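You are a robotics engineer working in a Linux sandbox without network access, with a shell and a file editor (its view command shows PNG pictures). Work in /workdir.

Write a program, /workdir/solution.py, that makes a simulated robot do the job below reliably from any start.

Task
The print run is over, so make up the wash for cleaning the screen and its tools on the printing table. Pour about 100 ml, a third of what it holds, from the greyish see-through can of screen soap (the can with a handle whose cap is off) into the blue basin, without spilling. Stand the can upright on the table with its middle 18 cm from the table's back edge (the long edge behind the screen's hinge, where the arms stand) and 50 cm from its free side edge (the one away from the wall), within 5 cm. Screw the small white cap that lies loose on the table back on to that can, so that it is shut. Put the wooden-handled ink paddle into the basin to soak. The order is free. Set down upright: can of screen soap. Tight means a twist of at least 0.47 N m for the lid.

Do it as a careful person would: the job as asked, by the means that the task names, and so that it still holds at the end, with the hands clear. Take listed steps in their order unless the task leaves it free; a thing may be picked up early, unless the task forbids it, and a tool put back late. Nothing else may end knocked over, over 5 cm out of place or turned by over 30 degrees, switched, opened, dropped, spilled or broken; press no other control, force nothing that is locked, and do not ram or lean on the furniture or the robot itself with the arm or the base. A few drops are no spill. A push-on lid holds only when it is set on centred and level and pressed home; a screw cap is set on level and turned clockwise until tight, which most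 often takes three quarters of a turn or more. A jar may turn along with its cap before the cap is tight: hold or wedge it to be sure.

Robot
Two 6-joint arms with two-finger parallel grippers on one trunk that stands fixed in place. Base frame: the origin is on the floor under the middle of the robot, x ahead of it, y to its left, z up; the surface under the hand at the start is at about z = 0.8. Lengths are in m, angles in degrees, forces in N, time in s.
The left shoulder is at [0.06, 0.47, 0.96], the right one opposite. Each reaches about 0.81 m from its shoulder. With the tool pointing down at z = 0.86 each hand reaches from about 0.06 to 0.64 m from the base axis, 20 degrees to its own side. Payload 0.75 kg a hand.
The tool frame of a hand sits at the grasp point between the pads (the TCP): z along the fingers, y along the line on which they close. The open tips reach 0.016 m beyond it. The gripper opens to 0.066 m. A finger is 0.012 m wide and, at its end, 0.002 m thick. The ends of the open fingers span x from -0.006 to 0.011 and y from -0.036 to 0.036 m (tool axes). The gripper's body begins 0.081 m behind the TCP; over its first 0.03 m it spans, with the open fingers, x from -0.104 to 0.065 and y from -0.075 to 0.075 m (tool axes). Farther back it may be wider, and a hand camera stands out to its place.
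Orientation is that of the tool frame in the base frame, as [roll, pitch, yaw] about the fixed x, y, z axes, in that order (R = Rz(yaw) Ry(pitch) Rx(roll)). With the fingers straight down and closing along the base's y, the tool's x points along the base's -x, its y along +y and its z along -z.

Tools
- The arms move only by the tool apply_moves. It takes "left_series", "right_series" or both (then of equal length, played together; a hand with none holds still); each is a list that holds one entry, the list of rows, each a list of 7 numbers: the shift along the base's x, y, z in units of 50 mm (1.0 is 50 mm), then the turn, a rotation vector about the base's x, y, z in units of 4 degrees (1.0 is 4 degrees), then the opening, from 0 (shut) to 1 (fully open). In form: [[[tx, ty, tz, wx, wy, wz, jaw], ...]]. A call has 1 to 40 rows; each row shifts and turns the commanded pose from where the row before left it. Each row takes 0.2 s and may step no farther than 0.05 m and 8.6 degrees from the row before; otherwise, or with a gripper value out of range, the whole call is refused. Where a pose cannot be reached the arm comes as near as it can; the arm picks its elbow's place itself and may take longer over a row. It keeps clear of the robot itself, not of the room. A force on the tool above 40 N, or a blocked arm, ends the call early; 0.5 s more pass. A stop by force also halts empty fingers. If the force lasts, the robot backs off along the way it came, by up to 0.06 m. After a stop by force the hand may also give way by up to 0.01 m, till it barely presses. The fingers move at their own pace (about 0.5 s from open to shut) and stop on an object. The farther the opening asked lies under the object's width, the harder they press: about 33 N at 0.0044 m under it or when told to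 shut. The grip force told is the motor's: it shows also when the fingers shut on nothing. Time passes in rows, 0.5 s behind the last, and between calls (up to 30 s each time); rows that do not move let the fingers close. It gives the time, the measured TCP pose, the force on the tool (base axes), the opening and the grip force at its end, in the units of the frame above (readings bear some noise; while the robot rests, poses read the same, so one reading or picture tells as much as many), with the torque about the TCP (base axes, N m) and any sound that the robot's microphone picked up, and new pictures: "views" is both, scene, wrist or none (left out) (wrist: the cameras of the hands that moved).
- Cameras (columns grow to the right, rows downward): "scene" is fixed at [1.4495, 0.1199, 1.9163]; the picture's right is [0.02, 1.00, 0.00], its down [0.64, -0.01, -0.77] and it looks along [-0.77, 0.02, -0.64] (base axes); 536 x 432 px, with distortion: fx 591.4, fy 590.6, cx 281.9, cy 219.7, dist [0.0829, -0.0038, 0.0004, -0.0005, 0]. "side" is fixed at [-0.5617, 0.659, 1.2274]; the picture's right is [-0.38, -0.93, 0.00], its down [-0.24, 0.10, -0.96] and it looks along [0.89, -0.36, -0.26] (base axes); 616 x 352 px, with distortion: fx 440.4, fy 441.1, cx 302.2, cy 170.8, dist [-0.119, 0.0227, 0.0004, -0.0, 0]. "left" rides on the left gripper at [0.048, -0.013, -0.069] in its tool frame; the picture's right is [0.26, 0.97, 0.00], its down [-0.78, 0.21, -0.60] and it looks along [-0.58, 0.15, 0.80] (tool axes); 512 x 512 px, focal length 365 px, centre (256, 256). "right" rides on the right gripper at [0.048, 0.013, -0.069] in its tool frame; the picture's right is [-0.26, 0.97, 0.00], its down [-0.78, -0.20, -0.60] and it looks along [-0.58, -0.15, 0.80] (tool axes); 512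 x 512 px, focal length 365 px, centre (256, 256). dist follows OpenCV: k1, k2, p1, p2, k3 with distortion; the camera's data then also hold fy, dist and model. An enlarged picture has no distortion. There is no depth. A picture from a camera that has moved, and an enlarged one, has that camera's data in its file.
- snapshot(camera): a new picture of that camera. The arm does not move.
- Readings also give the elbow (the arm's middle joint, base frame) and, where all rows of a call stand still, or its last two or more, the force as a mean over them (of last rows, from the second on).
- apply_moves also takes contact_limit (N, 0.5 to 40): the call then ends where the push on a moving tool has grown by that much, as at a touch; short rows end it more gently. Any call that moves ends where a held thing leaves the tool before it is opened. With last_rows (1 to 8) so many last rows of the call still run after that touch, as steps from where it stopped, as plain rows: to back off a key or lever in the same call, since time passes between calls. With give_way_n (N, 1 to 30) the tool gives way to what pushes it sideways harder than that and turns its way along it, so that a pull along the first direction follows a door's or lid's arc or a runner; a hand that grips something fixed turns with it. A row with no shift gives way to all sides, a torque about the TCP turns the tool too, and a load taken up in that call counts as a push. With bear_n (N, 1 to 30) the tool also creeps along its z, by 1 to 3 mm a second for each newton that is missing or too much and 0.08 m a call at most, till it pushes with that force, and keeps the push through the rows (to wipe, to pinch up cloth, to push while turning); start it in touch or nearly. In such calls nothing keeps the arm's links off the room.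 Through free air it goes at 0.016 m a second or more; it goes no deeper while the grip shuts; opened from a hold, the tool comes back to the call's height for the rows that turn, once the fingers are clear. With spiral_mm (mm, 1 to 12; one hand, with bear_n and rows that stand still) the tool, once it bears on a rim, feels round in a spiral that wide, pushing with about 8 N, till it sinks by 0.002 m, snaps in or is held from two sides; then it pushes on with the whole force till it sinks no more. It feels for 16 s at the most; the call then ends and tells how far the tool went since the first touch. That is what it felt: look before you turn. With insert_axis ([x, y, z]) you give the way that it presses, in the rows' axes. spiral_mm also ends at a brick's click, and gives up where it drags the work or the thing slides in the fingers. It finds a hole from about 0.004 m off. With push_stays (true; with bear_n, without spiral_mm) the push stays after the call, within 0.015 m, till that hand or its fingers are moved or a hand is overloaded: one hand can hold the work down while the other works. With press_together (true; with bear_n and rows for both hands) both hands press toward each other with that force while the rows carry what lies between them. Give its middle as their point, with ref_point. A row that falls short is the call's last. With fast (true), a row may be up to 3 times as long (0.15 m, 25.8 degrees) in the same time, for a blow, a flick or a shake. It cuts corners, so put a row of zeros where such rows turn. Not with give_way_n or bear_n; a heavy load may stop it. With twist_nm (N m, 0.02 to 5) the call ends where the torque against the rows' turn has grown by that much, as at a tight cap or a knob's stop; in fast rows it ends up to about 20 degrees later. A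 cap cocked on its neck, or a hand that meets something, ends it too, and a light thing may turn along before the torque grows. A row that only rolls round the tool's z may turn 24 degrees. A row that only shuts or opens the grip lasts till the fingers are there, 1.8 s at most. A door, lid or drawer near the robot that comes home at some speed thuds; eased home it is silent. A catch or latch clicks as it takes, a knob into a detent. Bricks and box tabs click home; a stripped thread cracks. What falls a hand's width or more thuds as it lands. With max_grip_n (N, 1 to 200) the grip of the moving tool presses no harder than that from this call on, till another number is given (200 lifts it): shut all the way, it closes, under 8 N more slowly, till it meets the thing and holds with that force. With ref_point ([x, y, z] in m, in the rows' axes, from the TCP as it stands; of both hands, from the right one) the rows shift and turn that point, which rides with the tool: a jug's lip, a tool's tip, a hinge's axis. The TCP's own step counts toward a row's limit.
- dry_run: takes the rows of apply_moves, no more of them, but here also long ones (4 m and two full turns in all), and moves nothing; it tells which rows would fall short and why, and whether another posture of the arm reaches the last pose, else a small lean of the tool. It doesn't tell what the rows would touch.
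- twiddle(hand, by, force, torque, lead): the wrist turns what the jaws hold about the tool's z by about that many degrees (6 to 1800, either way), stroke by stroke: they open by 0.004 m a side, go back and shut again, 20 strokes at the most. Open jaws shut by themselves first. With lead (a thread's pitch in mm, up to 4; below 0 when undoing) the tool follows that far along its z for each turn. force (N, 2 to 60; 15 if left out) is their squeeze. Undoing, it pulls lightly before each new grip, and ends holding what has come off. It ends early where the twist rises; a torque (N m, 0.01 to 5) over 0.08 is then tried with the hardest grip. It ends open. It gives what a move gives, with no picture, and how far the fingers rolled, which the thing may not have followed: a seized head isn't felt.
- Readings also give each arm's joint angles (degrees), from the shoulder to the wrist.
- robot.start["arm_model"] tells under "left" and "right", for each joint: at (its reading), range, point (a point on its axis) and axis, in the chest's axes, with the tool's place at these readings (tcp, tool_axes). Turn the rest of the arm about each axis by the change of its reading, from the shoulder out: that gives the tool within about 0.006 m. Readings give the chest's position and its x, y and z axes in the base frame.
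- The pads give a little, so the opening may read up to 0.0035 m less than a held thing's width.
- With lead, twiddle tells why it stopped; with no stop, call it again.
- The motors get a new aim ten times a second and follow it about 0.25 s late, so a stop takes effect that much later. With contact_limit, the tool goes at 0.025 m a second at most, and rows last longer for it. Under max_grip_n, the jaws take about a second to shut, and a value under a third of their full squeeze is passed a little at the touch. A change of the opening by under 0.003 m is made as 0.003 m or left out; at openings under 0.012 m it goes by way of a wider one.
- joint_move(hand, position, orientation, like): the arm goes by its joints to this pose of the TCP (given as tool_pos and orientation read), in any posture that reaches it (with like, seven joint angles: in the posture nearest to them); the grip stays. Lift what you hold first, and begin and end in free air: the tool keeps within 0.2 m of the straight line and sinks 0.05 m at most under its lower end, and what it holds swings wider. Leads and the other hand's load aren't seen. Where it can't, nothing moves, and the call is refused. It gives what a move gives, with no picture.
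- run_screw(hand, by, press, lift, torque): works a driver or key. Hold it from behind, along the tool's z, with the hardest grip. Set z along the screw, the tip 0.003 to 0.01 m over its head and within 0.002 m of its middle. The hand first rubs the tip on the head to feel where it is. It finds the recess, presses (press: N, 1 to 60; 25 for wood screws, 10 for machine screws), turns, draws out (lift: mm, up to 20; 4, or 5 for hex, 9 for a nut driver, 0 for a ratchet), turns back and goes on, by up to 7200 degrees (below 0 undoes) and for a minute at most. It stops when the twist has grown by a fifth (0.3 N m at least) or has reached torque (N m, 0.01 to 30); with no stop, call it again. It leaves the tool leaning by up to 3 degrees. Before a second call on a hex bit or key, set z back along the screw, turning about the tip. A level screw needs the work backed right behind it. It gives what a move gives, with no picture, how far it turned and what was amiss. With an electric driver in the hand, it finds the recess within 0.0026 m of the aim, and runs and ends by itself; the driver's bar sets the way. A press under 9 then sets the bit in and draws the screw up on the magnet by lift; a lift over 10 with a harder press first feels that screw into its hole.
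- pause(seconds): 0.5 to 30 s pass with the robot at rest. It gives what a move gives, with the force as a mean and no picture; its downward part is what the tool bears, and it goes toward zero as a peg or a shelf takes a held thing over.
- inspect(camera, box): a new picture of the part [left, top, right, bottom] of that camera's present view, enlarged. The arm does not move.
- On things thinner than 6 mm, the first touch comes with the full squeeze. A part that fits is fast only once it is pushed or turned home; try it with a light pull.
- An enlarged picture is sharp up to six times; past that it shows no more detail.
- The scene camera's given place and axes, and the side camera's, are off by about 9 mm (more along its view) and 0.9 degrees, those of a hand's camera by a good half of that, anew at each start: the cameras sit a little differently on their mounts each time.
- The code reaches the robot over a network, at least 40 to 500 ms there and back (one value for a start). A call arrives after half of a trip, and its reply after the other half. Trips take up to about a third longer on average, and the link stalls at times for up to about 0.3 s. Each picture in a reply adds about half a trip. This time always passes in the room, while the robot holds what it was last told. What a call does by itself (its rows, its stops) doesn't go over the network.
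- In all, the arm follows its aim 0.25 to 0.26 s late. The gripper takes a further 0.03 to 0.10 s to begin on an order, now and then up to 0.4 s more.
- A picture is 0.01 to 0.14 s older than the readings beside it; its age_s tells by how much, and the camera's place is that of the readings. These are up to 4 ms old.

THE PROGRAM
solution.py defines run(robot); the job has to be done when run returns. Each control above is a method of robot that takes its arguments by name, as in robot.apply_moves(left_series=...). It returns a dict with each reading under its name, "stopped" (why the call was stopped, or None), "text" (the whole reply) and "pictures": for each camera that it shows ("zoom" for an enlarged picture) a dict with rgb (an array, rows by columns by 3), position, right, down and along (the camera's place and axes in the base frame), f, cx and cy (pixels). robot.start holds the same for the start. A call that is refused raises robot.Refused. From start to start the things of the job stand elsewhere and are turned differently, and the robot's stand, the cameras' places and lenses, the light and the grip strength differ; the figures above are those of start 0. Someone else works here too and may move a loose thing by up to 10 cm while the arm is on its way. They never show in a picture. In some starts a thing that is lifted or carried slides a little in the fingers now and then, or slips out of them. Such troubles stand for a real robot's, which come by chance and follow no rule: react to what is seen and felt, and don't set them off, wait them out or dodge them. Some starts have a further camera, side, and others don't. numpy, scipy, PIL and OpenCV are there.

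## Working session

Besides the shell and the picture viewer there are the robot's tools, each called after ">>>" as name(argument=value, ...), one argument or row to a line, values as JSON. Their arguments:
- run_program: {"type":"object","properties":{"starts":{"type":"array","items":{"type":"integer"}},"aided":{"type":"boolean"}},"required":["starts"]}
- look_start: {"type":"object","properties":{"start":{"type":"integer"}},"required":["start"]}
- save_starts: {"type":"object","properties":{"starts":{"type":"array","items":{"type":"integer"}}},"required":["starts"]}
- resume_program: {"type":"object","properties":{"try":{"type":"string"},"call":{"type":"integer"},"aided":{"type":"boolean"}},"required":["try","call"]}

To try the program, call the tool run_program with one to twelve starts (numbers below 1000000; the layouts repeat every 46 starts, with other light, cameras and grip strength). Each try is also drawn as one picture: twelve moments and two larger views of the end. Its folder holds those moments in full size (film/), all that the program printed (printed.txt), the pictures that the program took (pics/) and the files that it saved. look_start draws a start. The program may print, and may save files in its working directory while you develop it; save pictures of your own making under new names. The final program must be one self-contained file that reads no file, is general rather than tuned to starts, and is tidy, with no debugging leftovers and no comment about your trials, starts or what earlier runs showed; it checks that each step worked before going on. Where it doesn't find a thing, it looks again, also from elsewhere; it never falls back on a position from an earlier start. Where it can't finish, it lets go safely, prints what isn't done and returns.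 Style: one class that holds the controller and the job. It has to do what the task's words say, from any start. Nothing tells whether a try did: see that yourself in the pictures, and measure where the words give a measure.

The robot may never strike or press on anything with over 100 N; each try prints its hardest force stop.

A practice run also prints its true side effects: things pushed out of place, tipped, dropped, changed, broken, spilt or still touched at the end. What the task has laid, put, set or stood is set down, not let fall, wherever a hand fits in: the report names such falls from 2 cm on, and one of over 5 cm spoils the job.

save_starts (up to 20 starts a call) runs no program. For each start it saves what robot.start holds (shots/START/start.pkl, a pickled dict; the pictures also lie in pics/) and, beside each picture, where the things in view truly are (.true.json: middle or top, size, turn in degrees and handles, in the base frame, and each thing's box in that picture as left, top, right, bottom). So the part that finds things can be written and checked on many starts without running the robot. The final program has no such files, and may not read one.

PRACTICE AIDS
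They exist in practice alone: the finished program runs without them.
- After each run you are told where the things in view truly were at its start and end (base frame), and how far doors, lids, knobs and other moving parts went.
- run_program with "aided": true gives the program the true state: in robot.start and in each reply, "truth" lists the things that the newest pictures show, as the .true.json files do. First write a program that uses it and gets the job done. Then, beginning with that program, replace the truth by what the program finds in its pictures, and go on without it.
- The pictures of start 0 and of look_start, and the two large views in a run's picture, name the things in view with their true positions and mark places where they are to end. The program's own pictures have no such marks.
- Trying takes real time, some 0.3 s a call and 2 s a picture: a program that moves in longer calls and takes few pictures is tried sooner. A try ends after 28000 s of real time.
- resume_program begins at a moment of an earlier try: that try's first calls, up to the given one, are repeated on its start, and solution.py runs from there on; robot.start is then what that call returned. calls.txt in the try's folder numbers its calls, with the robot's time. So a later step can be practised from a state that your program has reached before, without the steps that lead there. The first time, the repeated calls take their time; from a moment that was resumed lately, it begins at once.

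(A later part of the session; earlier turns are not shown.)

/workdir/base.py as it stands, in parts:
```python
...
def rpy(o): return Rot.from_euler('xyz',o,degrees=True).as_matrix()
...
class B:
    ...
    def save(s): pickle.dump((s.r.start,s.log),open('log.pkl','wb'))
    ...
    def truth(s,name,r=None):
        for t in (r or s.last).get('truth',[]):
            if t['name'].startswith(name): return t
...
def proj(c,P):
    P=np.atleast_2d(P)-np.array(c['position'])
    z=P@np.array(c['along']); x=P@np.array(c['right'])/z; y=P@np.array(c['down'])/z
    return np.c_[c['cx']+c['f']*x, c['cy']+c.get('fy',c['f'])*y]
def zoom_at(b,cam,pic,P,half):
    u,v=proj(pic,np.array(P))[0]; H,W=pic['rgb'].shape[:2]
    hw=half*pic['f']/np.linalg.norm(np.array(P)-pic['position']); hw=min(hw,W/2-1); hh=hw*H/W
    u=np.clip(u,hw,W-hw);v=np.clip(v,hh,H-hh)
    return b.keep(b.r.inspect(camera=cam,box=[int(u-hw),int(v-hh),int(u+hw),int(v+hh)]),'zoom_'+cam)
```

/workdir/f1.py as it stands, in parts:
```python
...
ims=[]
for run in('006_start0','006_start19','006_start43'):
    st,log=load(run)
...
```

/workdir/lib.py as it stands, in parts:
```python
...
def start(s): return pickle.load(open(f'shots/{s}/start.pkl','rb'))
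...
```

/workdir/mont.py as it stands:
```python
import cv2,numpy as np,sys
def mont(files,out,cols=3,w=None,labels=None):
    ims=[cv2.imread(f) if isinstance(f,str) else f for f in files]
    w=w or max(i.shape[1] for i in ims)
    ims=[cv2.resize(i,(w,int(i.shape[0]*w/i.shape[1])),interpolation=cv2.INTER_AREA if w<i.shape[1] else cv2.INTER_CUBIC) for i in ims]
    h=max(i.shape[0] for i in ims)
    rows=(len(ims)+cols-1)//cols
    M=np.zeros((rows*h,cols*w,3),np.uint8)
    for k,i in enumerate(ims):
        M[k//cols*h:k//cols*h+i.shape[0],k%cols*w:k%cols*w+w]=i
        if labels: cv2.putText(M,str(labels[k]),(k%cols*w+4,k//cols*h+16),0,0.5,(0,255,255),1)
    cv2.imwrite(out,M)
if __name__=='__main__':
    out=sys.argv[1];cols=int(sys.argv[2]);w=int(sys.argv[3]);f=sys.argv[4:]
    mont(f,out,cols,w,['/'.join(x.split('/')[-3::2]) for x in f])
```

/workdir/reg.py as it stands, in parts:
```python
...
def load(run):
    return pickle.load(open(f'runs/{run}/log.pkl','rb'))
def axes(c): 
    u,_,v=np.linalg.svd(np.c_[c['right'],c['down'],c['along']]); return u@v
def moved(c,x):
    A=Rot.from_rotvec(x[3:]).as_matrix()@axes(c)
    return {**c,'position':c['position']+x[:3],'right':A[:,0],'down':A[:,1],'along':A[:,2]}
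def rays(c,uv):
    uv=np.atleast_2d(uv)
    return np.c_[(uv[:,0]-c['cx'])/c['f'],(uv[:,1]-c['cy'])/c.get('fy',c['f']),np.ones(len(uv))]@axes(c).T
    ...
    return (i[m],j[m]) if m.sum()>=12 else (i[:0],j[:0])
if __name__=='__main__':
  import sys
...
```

View /workdir/v/a.png

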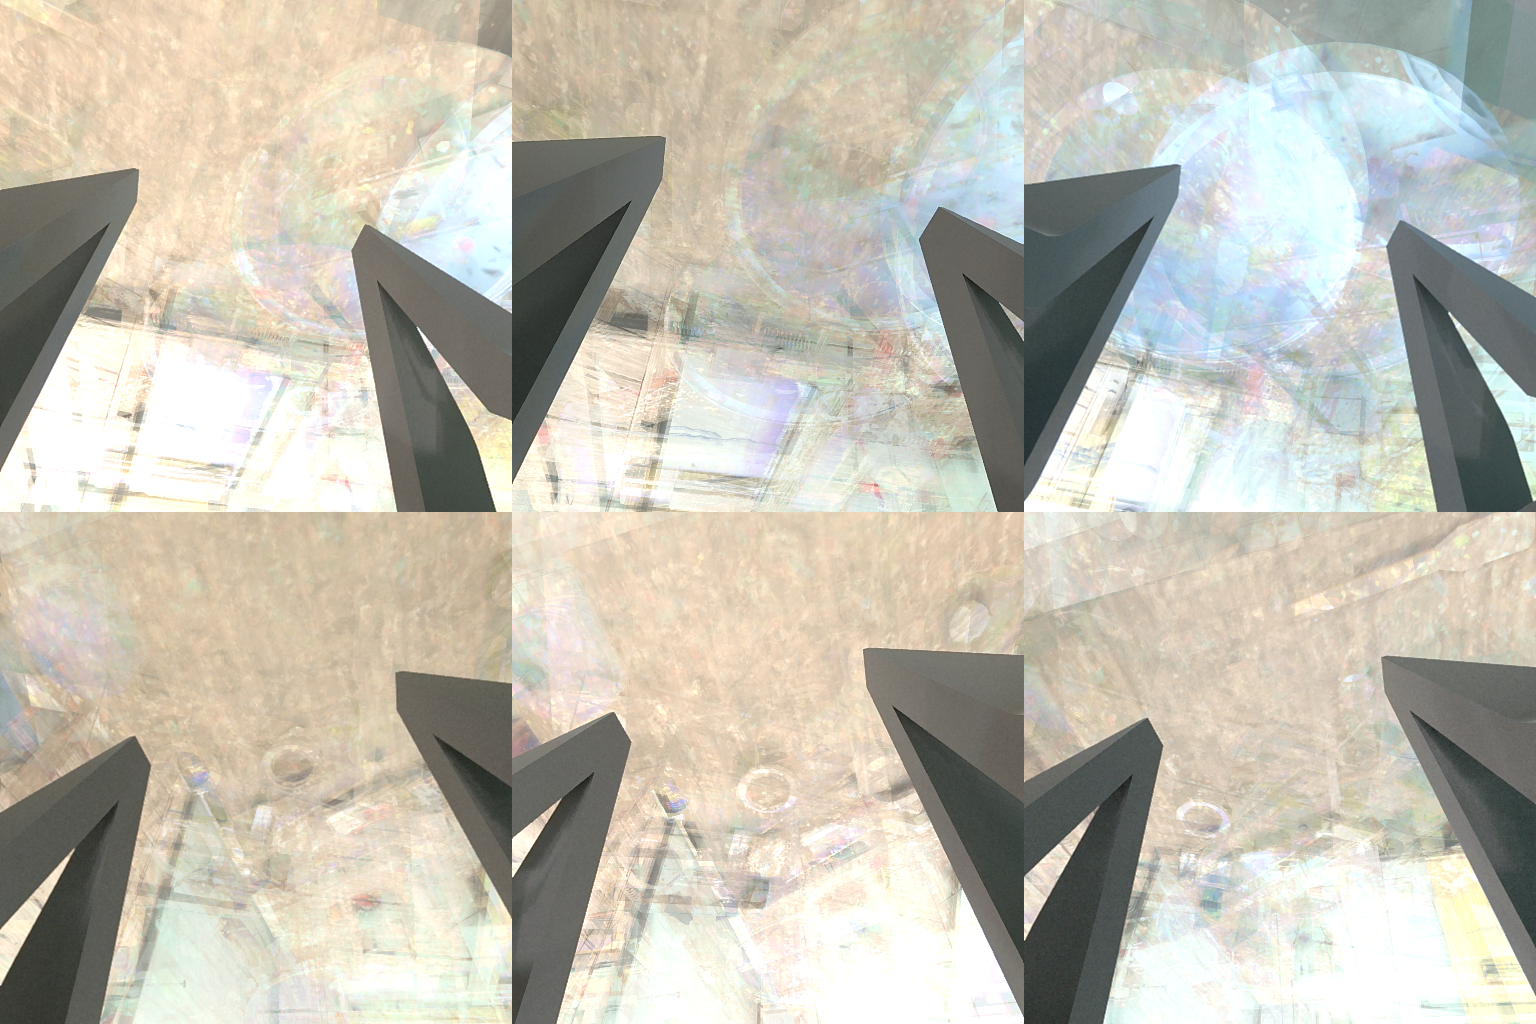

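```bash
cd /workdir; cat > f2.py <<'E'
from reg import *
from scipy.ndimage import map_coordinates
nom={}
for h in('left','right'):
    L=[]
    for s in range(52):
        st=start(s);c=st['pictures'][h];R=rpy(st[h+'_orientation']);L.append(np.c_[R.T@axes(c),R.T@(c['position']-st[h+'_tool_pos'])])
    M=np.mean(L,0);nom[h]=dict(position=M[:,3],right=M[:,0],down=M[:,1],along=M[:,2],f=364.8,cx=256,cy=256)
    print(h,M,set(start(s)['pictures'][h]['f'] for s in range(52)),set((start(s)['pictures'][h]['cx'],'dist' in start(s)['pictures'][h]) for s in range(52)))
def back(c,uv,y):
    d=rays(c,uv)[0];return c['position']+d*(y-c['position'][1])/d[1]
for uv,y in(((137,168),-.033),((138,199),-.033),((0,188),-.04),((0,458),-.033),((366,225),.033),((352,252),.033),((512,313),.04),((397,512),.033)): print(uv,back(nom['left'],uv,y))
def segs(m):
    x0,x1,sl,an,ay,by,zt=m[:7]
    out=[]
    for s in(-1,1):
        C=np.array([x0,s*.033,.016]);B=np.array([x1,s*.033,.016]);B2=np.array([x1,s*by,zt])
        out+=[(B2+np.array([an,s*ay,-1])*.002,B2+np.array([an,s*ay,-1])*.022,s),(C+(B-C)*.15,C+(B-C)*.85,-s),(C+np.array([-sl,0,-1])*.002,C+np.array([-sl,0,-1])*.04,s*-1)]
    return out
def pts(m):
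    P=[];Q=[];S=[]
    for k,(a,b,s) in enumerate(segs(m)):
        t=np.linspace(0,1,12)[:,None];p=a+t*(b-a);P.append(p);Q.append(p+(b-a)*1e-2);S+=[s]*12
    return np.vstack(P),np.vstack(Q),np.array(S)
def frame(c,m):
    P,Q,S=pts(m);u=proj(c,P);t=proj(c,Q)-u;t/=np.linalg.norm(t,axis=1)[:,None]
    return u,np.c_[-t[:,1],t[:,0]]*S[:,None]
m=np.array([-.006,.006,.2,.3,.3,.035,.016])
u,n=frame(nom['left'],m);print(np.c_[u,n][5::12])
pickle.dump(nom,open('nom.pkl','wb'))
E
python3 f2.py
```

```text
left [[ 0.256  -0.7757 -0.5768  0.0479]
 [ 0.9667  0.2054  0.1528 -0.0127]
 [-0.0001 -0.5967  0.8025 -0.0699]] {364.8} {(256.0, False)}
right [[-0.2559 -0.7756 -0.577   0.0478]
 [ 0.9667 -0.2054 -0.1527  0.0126]
 [-0.0001 -0.5968  0.8024 -0.0686]] {364.8} {(256.0, False)}
(137, 168) [ 0.0025 -0.033   0.0209]
(138, 199) [-0.0092 -0.033   0.0251]
(0, 188) [ 0.0182 -0.04   -0.0255]
(0, 458) [-0.0107 -0.033  -0.0465]
(366, 225) [0.0015 0.033  0.0214]
(352, 252) [-0.0086  0.033   0.0213]
(512, 313) [ 0.0163  0.04   -0.0266]
(397, 512) [-0.0217  0.033  -0.0437]
[[ 94.3907 163.0162   0.063    0.998 ]
 [131.1961 186.0441   0.9978   0.066 ]
 [105.7034 259.8854  -0.9152  -0.4029]
 [415.6253 238.891   -0.4427   0.8967]
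 [367.7092 240.5142  -0.8797  -0.4756]
 [370.198  312.2225   0.9822  -0.1878]]
```

```bash
cd /workdir; sed -i 's/\*\.022,s)/*.022,-s)/; s/\*\.04,s\*-1)/*.04,s)/' f2.py; cat >> f2.py <<'E'
data=[]
G=np.array([[a,b,c] for a in np.arange(-14,15,2) for b in np.arange(-14,15,2) for c in np.arange(-14,15,2)])*1e-3
m=np.array([-.006,.006,.14,.3,.3,.035,.016])
def samp(g,u): return map_coordinates(g,[u[...,1],u[...,0]],order=1,mode='nearest')
ims=[(h,np.log(cv2.GaussianBlur(start(s)['pictures'][h]['rgb'].astype(np.float32).mean(2),(0,0),0.8)+10)) for s in range(52) for h in('left','right')]
X=[]
for h,g in ims:
    c=nom[h];P,_,_=pts(m);u,n=frame(c,m)
    U=proj(c,(P[None]-G[:,None]).reshape(-1,3)).reshape(len(G),-1,2)
    sc=np.clip(samp(g,U+4*n)-samp(g,U-4*n),-.5,.5).mean(1);X.append(np.r_[G[sc.argmax()],0,0,0])
X=np.array(X)
for it,rng in enumerate((9,6,4,3,3)):
    E=[]
    for (h,g),x in zip(ims,X):
        u,n=frame(moved(nom[h],x),m);t=np.arange(-rng,rng+.1,.25)
        U=u[:,None]+n[:,None]*t[None,:,None];d=samp(g,U+.7*n[:,None])-samp(g,U-.7*n[:,None])
        E.append((u+n*t[d.argmax(1)][:,None],n,(d.max(1)>.12)*1.))
    def res(k,x,m):
        e,n,w=E[k];return np.r_[w*((proj(moved(nom[ims[k][0]],x),pts(m)[0])-e)*n).sum(1)/.5,x/np.array([.005]*3+[.009]*3)]
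    from scipy.sparse import lil_matrix
    N=len(ims);S=lil_matrix((N*78,N*6+6))
    for k in range(N): S[k*78:k*78+78,k*6:k*6+6]=1
    S[:,-6:]=1
    o=least_squares(lambda z:np.concatenate([res(k,z[k*6:k*6+6],np.r_[z[-6:],.016]) for k in range(N)]),np.r_[X.ravel(),m[:6]],jac_sparsity=S,loss='soft_l1',x_scale=np.r_[np.full(N*6,.005),.003,.003,.1,.1,.1,.003],max_nfev=12)
    X=o.x[:-6].reshape(N,6);m=np.r_[o.x[-6:],.016]
    print(m,np.median(abs(o.fun)),X.mean(0),X.std(0))
E
python3 f2.py | tail -5
```

```text
[-0.0037  0.0066  0.1913  0.2256  0.3862  0.0333  0.016 ] 1.0080960903042266 [-0.0019  0.0004 -0.0001  0.0002 -0.     -0.0002] [0.0041 0.0029 0.0048 0.0022 0.0004 0.0022]
[-0.0022  0.0081  0.1682  0.2589  0.2509  0.0328  0.016 ] 0.3093591586035721 [-0.0002  0.0003 -0.0013 -0.0005 -0.0005 -0.0012] [0.0034 0.0037 0.0051 0.0301 0.0107 0.0107]
[-0.0022  0.008   0.1663  0.2608  0.2559  0.0335  0.016 ] 0.3063467252923286 [-0.      0.0002 -0.0013 -0.0013 -0.001  -0.0017] [0.0034 0.0038 0.0051 0.0309 0.0108 0.0122]
[-0.0022  0.008   0.1661  0.2631  0.2427  0.0337  0.016 ] 0.31745972672327355 [-0.      0.0002 -0.0013 -0.0013 -0.001  -0.0016] [0.0034 0.0038 0.0051 0.0308 0.0108 0.012 ]
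[-0.0022  0.008   0.166   0.2642  0.2396  0.0337  0.016 ] 0.3844216777797247 [-0.      0.0002 -0.0013 -0.0013 -0.001  -0.0017] [0.0034 0.0038 0.0051 0.0308 0.0109 0.0119]
```

```bash
cd /workdir; cat >> f2.py <<'E'
print(np.round(np.percentile(X*np.r_[[1e3]*3,[57.3]*3],[2,16,50,84,98],axis=0),2))
D=[]
for s in range(52):
  for h in('left','right'):
    st=start(s);c=st['pictures'][h];R=rpy(st[h+'_orientation']);D.append(np.r_[R.T@(c['position']-st[h+'_tool_pos'])-nom[h]['position'],Rot.from_matrix(R.T@axes(c)@axes(nom[h]).T).as_rotvec()])
D=np.array(D);print(D.std(0),[round(np.corrcoef(D[:,i],X[:,i])[0,1],2) for i in range(6)],(X-D).std(0),np.median(abs(X-D),0)*1.48)
E
python3 f2.py | tail -7
```

```text
[-0.0022  0.008   0.166   0.2642  0.2396  0.0337  0.016 ] 0.3844216777797247 [-0.      0.0002 -0.0013 -0.0013 -0.001  -0.0017] [0.0034 0.0038 0.0051 0.0308 0.0109 0.0119]
[[ -7.25  -6.66 -10.2   -2.6   -1.39  -1.28]
 [ -3.1   -4.23  -6.31  -2.08  -0.67  -0.82]
 [  0.09   0.99  -1.73  -0.17  -0.04  -0.12]
 [  3.7    3.89   3.35   1.88   0.57   0.58]
 [  6.31   6.69   9.27   2.3    1.25   1.  ]]
[0.0004 0.0004 0.0002 0.001  0.0012 0.001 ] [np.float64(-0.11), np.float64(-0.06), np.float64(0.01), np.float64(0.02), np.float64(0.13), np.float64(-0.08)] [0.0035 0.0038 0.0051 0.0308 0.0108 0.012 ] [0.0031 0.0045 0.0049 0.0451 0.0098 0.0149]
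```

```bash
cd /workdir; cat >> f2.py <<'E'
k=np.r_[[1e3]*3,[57.3]*3]
for i in(0,1): print(np.round(X[i::2].mean(0)*k,2),np.round(X[i::2].std(0)*k,2))
Rr=o.fun.reshape(N,78)[:,:72].reshape(N,6,12)*.5
for i in(0,1): print(np.round(np.median(Rr[i::2],0)[:,[0,4,8,11]],2).tolist())
E
python3 f2.py | tail -4
```

```text
[ 0.08  3.32 -0.86  1.61 -0.1   0.5 ] [3.78 1.82 5.35 0.49 0.69 0.33]
[-0.09 -2.93 -1.72 -1.76 -0.02 -0.69] [2.99 2.38 4.74 0.57 0.55 0.35]
[[0.02, 0.01, 0.01, 0.01], [0.0, -0.01, 0.0, -0.01], [-0.22, -0.0, 0.03, 0.04], [0.01, -0.0, 0.0, -0.06], [-0.22, 0.0, 0.01, 0.09], [0.08, 0.01, -0.03, 0.0]]
[[0.0, -0.01, 0.0, 0.05], [-0.02, -0.0, 0.0, 0.0], [0.02, 0.01, 0.0, -0.03], [-0.02, -0.01, 0.01, 0.01], [-0.0, -0.01, -0.01, -0.01], [-0.23, 0.01, 0.01, 0.2]]
```

```bash
cd /workdir; python3 - <<'E'
s=open('f2.py').read()
s=s.replace("x0,x1,sl,an,ay,by,zt=m[:7]","x0,x1,sl,an,ay,by,zt,yg,fy=m")
s=s.replace("C=np.array([x0,s*.033,.016]);B=np.array([x1,s*.033,.016])","C=np.array([x0,s*yg,zt]);B=np.array([x1,s*yg,zt])").replace("[-sl,0,-1]","[-sl,s*fy,-1]")
s=s.replace(".035,.016])",".035,.016,.033,0])").replace("N*6+6","N*6+9").replace("S[:,-6:]","S[:,-9:]").replace("np.r_[z[-6:],.016]","z[-9:]").replace("m[:6]]","m]").replace(".1,.1,.1,.003]",".1,.1,.1,.003,.003,.003,.1]").replace("o.x[:-6]","o.x[:-9]").replace("m=np.r_[o.x[-6:],.016]","m=o.x[-9:]").replace("max_nfev=12","max_nfev=30,tr_options={'atol':1e-10,'btol':1e-10}")
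open('f2.py','w').write(s)
E
python3 f2.py | tail -12 | sed -n '2p;9,10p'
```

```text
[ 0.01    0.0175  0.3502  0.2091  0.4186  0.0267 -0.0039  0.0251  0.0953] 0.22464984266747767 [-0.      0.0002  0.0001 -0.0005 -0.0005 -0.0011] [0.0031 0.0036 0.0037 0.0053 0.0056 0.0052]
[ 0.08  2.99  0.56 -0.07 -0.08 -0.14] [3.44 1.9  3.9  0.34 0.34 0.3 ]
[-0.09 -2.55 -0.31  0.02  0.02  0.01] [2.74 2.54 3.45 0.27 0.3  0.27]
```

```bash
cd /workdir; sed -i 's/x0,x1,sl,an,ay,by,zt,yg,fy=m/x0,x1,sl,an,ay,by,zt,yg,fy=m;yg=.033/; s/^m=np.array(\[-.006,.006,.14.*/m=np.array([-.002,.008,.35,.209,.4186,.035,.0165,.033,.095])/' f2.py; python3 f2.py | tail -12 | sed -n '2p;9,12p'
```

```text
[-0.0019  0.0079  0.3425  0.2153  0.3959  0.0352  0.0168  0.033   0.091 ] 0.1301670903809542 [ 0.      0.0003  0.0002 -0.0004 -0.0005 -0.001 ] [0.004  0.0029 0.0048 0.0052 0.0057 0.0051]
[ 0.16  0.12  0.57  0.01 -0.09 -0.11] [4.48 2.49 5.13 0.33 0.35 0.3 ]
[-0.15  0.49 -0.15 -0.07  0.03 -0.01] [3.52 3.28 4.44 0.26 0.29 0.27]
[[0.0, 0.01, 0.0, -0.0], [-0.12, -0.01, 0.01, 0.23], [-0.0, 0.01, 0.0, 0.07], [0.02, 0.03, -0.02, -0.03], [-0.01, 0.0, 0.0, -0.0], [0.05, -0.01, -0.0, 0.0]]
[[0.0, 0.0, 0.04, 0.03], [0.0, 0.0, -0.0, -0.01], [0.0, 0.02, 0.02, -0.0], [-0.01, 0.01, -0.01, 0.01], [-0.22, -0.02, 0.01, 0.23], [-0.03, -0.01, 0.02, 0.04]]
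```

```bash
cd /workdir; python3 - <<'E'
from lib import *
for s in range(52):
    st=start(s);c=truth(s)['soap']
    if 'side' not in st['pictures']: continue
    p=st['pictures']['side'];d=p['position']-c['centre'];el=np.degrees(np.arcsin(d[2]/np.linalg.norm(d)));az=(np.degrees(np.arctan2(d[1],d[0]))-c['yaw']+180)%360-180
    if el<22 and 60<abs(az)<120: print(s,round(el),round(az),round(p['f']/np.linalg.norm(d)))
E
cat > e3.py <<'E'
def run(robot):
    b=B(robot); st=robot.start
    c=b.truth('can',st)
    zoom_at(b,'side',st['pictures']['side'],c['centre'],0.19)
    b.save()
E
cat base.py e3.py > solution.py
```

```text
5 16 -118 389
12 15 -111 303
30 16 -67 372
45 19 -89 344
```

>>> run_program(
  starts=[45],
  aided=true,
)

```text
start 45: the program ran to its end; ended at 0 s after 1 calls; force stops 0; side effects: none; picture: runs/007_start45/film.png
truly, at the start (base frame, m): can of screen soap middle [0.523, 0.035, 0.881], turned -5.0 degrees; blue basin middle [0.409, 0.282, 0.856], turned -77.0 degrees; back strip of the printing table top [0.395, 0.13, 0.8], turned 90.0 degrees; ink paddle middle [0.331, -0.084, 0.806], turned 81.0 degrees; lid middle [0.42, -0.11, 0.808], turned 90.0 degrees
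truly, at the end (base frame, m): can of screen soap middle [0.523, 0.035, 0.881], turned -5.0 degrees; blue basin middle [0.409, 0.282, 0.856], turned -77.0 degrees; back strip of the printing table top [0.395, 0.13, 0.8], turned 90.0 degrees; ink paddle middle [0.331, -0.084, 0.806], turned 81.0 degrees; lid middle [0.42, -0.11, 0.808], turned 90.0 degrees
```

```bash
cd /workdir; cat > m1.py <<'E'
from reg import *
from mont import mont
def ring(half,r,z,n=6):
    a=np.concatenate([np.linspace(k*90,k*90+90,n) for k in range(4)]);a=np.radians(a);k=np.repeat(np.arange(4),n)
    cx=np.array([1,-1,-1,1])[k]*(half-r);cy=np.array([1,1,-1,-1])[k]*(half-r)
    return np.c_[cx+r*np.cos(a),cy+r*np.sin(a),np.full(len(a),z)]
RINGS=[(.040,.013,0),(.043,.016,.004),(.043,.016,.120),(.040,.016,.127),(.016,.016,.143),(.016,.016,.163)]
HANDLE=np.array([[.03,0,.132],[.05,0,.138],[.061,0,.134],[.064,0,.124],[.064,0,.09],[.058,0,.075],[.043,0,.068]])
def draw(c,xy,yaw,sh,k=3,box=None):
    im=cv2.resize(c['rgb'],None,fx=k,fy=k,interpolation=cv2.INTER_CUBIC)[...,::-1].copy()
    im=np.clip(im*1.6,0,255).astype(np.uint8)
    R=Rot.from_euler('z',yaw,degrees=True).as_matrix();o=np.r_[xy,0.8]
    f=lambda P:(proj(c,P@R.T+o)+sh)*k
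    U=[]
    for r in RINGS:
        u=f(ring(*r));U.append(u)
        for p in u: cv2.circle(im,tuple(p.astype(int)),1,(0,0,255),-1)
    for p in f(HANDLE): cv2.circle(im,tuple(p.astype(int)),int(k*.008*c['f']/np.linalg.norm(o+[0,0,.1]-c['position'])),(255,0,0),1)
    U=np.vstack(U);a=np.maximum(U.min(0)-[45*k,10*k],0).astype(int);b=(U.max(0)+[45*k,10*k]).astype(int)
    return im[a[1]:b[1],a[0]:b[0]]
if __name__=='__main__':
    ims=[]
    for run,s,sh in(('007_start45',45,(0,0)),('006_start43',43,(0,0)),('006_start7',7,(0,0))):
        c=[r for t,r in load(run)[1] if t=='zoom_side'][0]['pictures']['zoom'];t=truth(s)['soap'];y=np.radians(t['yaw']);xy=np.array(t['centre'][:2])-.0145*np.array([np.cos(y),np.sin(y)])
        # align by colour
        rgb=cv2.GaussianBlur(c['rgb'].astype(np.float32),(0,0),1);L=np.log(rgb+8);g=np.hypot(cv2.Sobel(L,-1,1,0),cv2.Sobel(L,-1,0,1));g=np.minimum(abs(g[...,0]-g[...,1])*4+g.mean(2),1)
        R=Rot.from_euler('z',t['yaw'],degrees=True).as_matrix();M=np.zeros(g.shape,np.uint8)
        for a,b in zip(RINGS,RINGS[1:]): cv2.fillConvexPoly(M,cv2.convexHull(proj(c,np.vstack([ring(*a),ring(*b)])@R.T+np.r_[xy,.8]).astype(np.int32)),1)
        e=np.argwhere(M-cv2.erode(M,np.ones((3,3))))
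        sh=max(((dx,dy) for dx in range(-45,46) for dy in range(-45,46)),key=lambda d:g[np.clip(e[:,0]+d[1],0,g.shape[0]-1),np.clip(e[:,1]+d[0],0,g.shape[1]-1)].sum())
        ims.append(draw(c,xy,t['yaw'],np.array(sh)+.5))
    mont(ims,'v/a.png',3,620)
E
ls runs; python3 m1.py
```

```text
004_start0
004_start3
004_start8
004_start9
005_start0
006_start0
006_start19
006_start43
006_start7
007_start45
```

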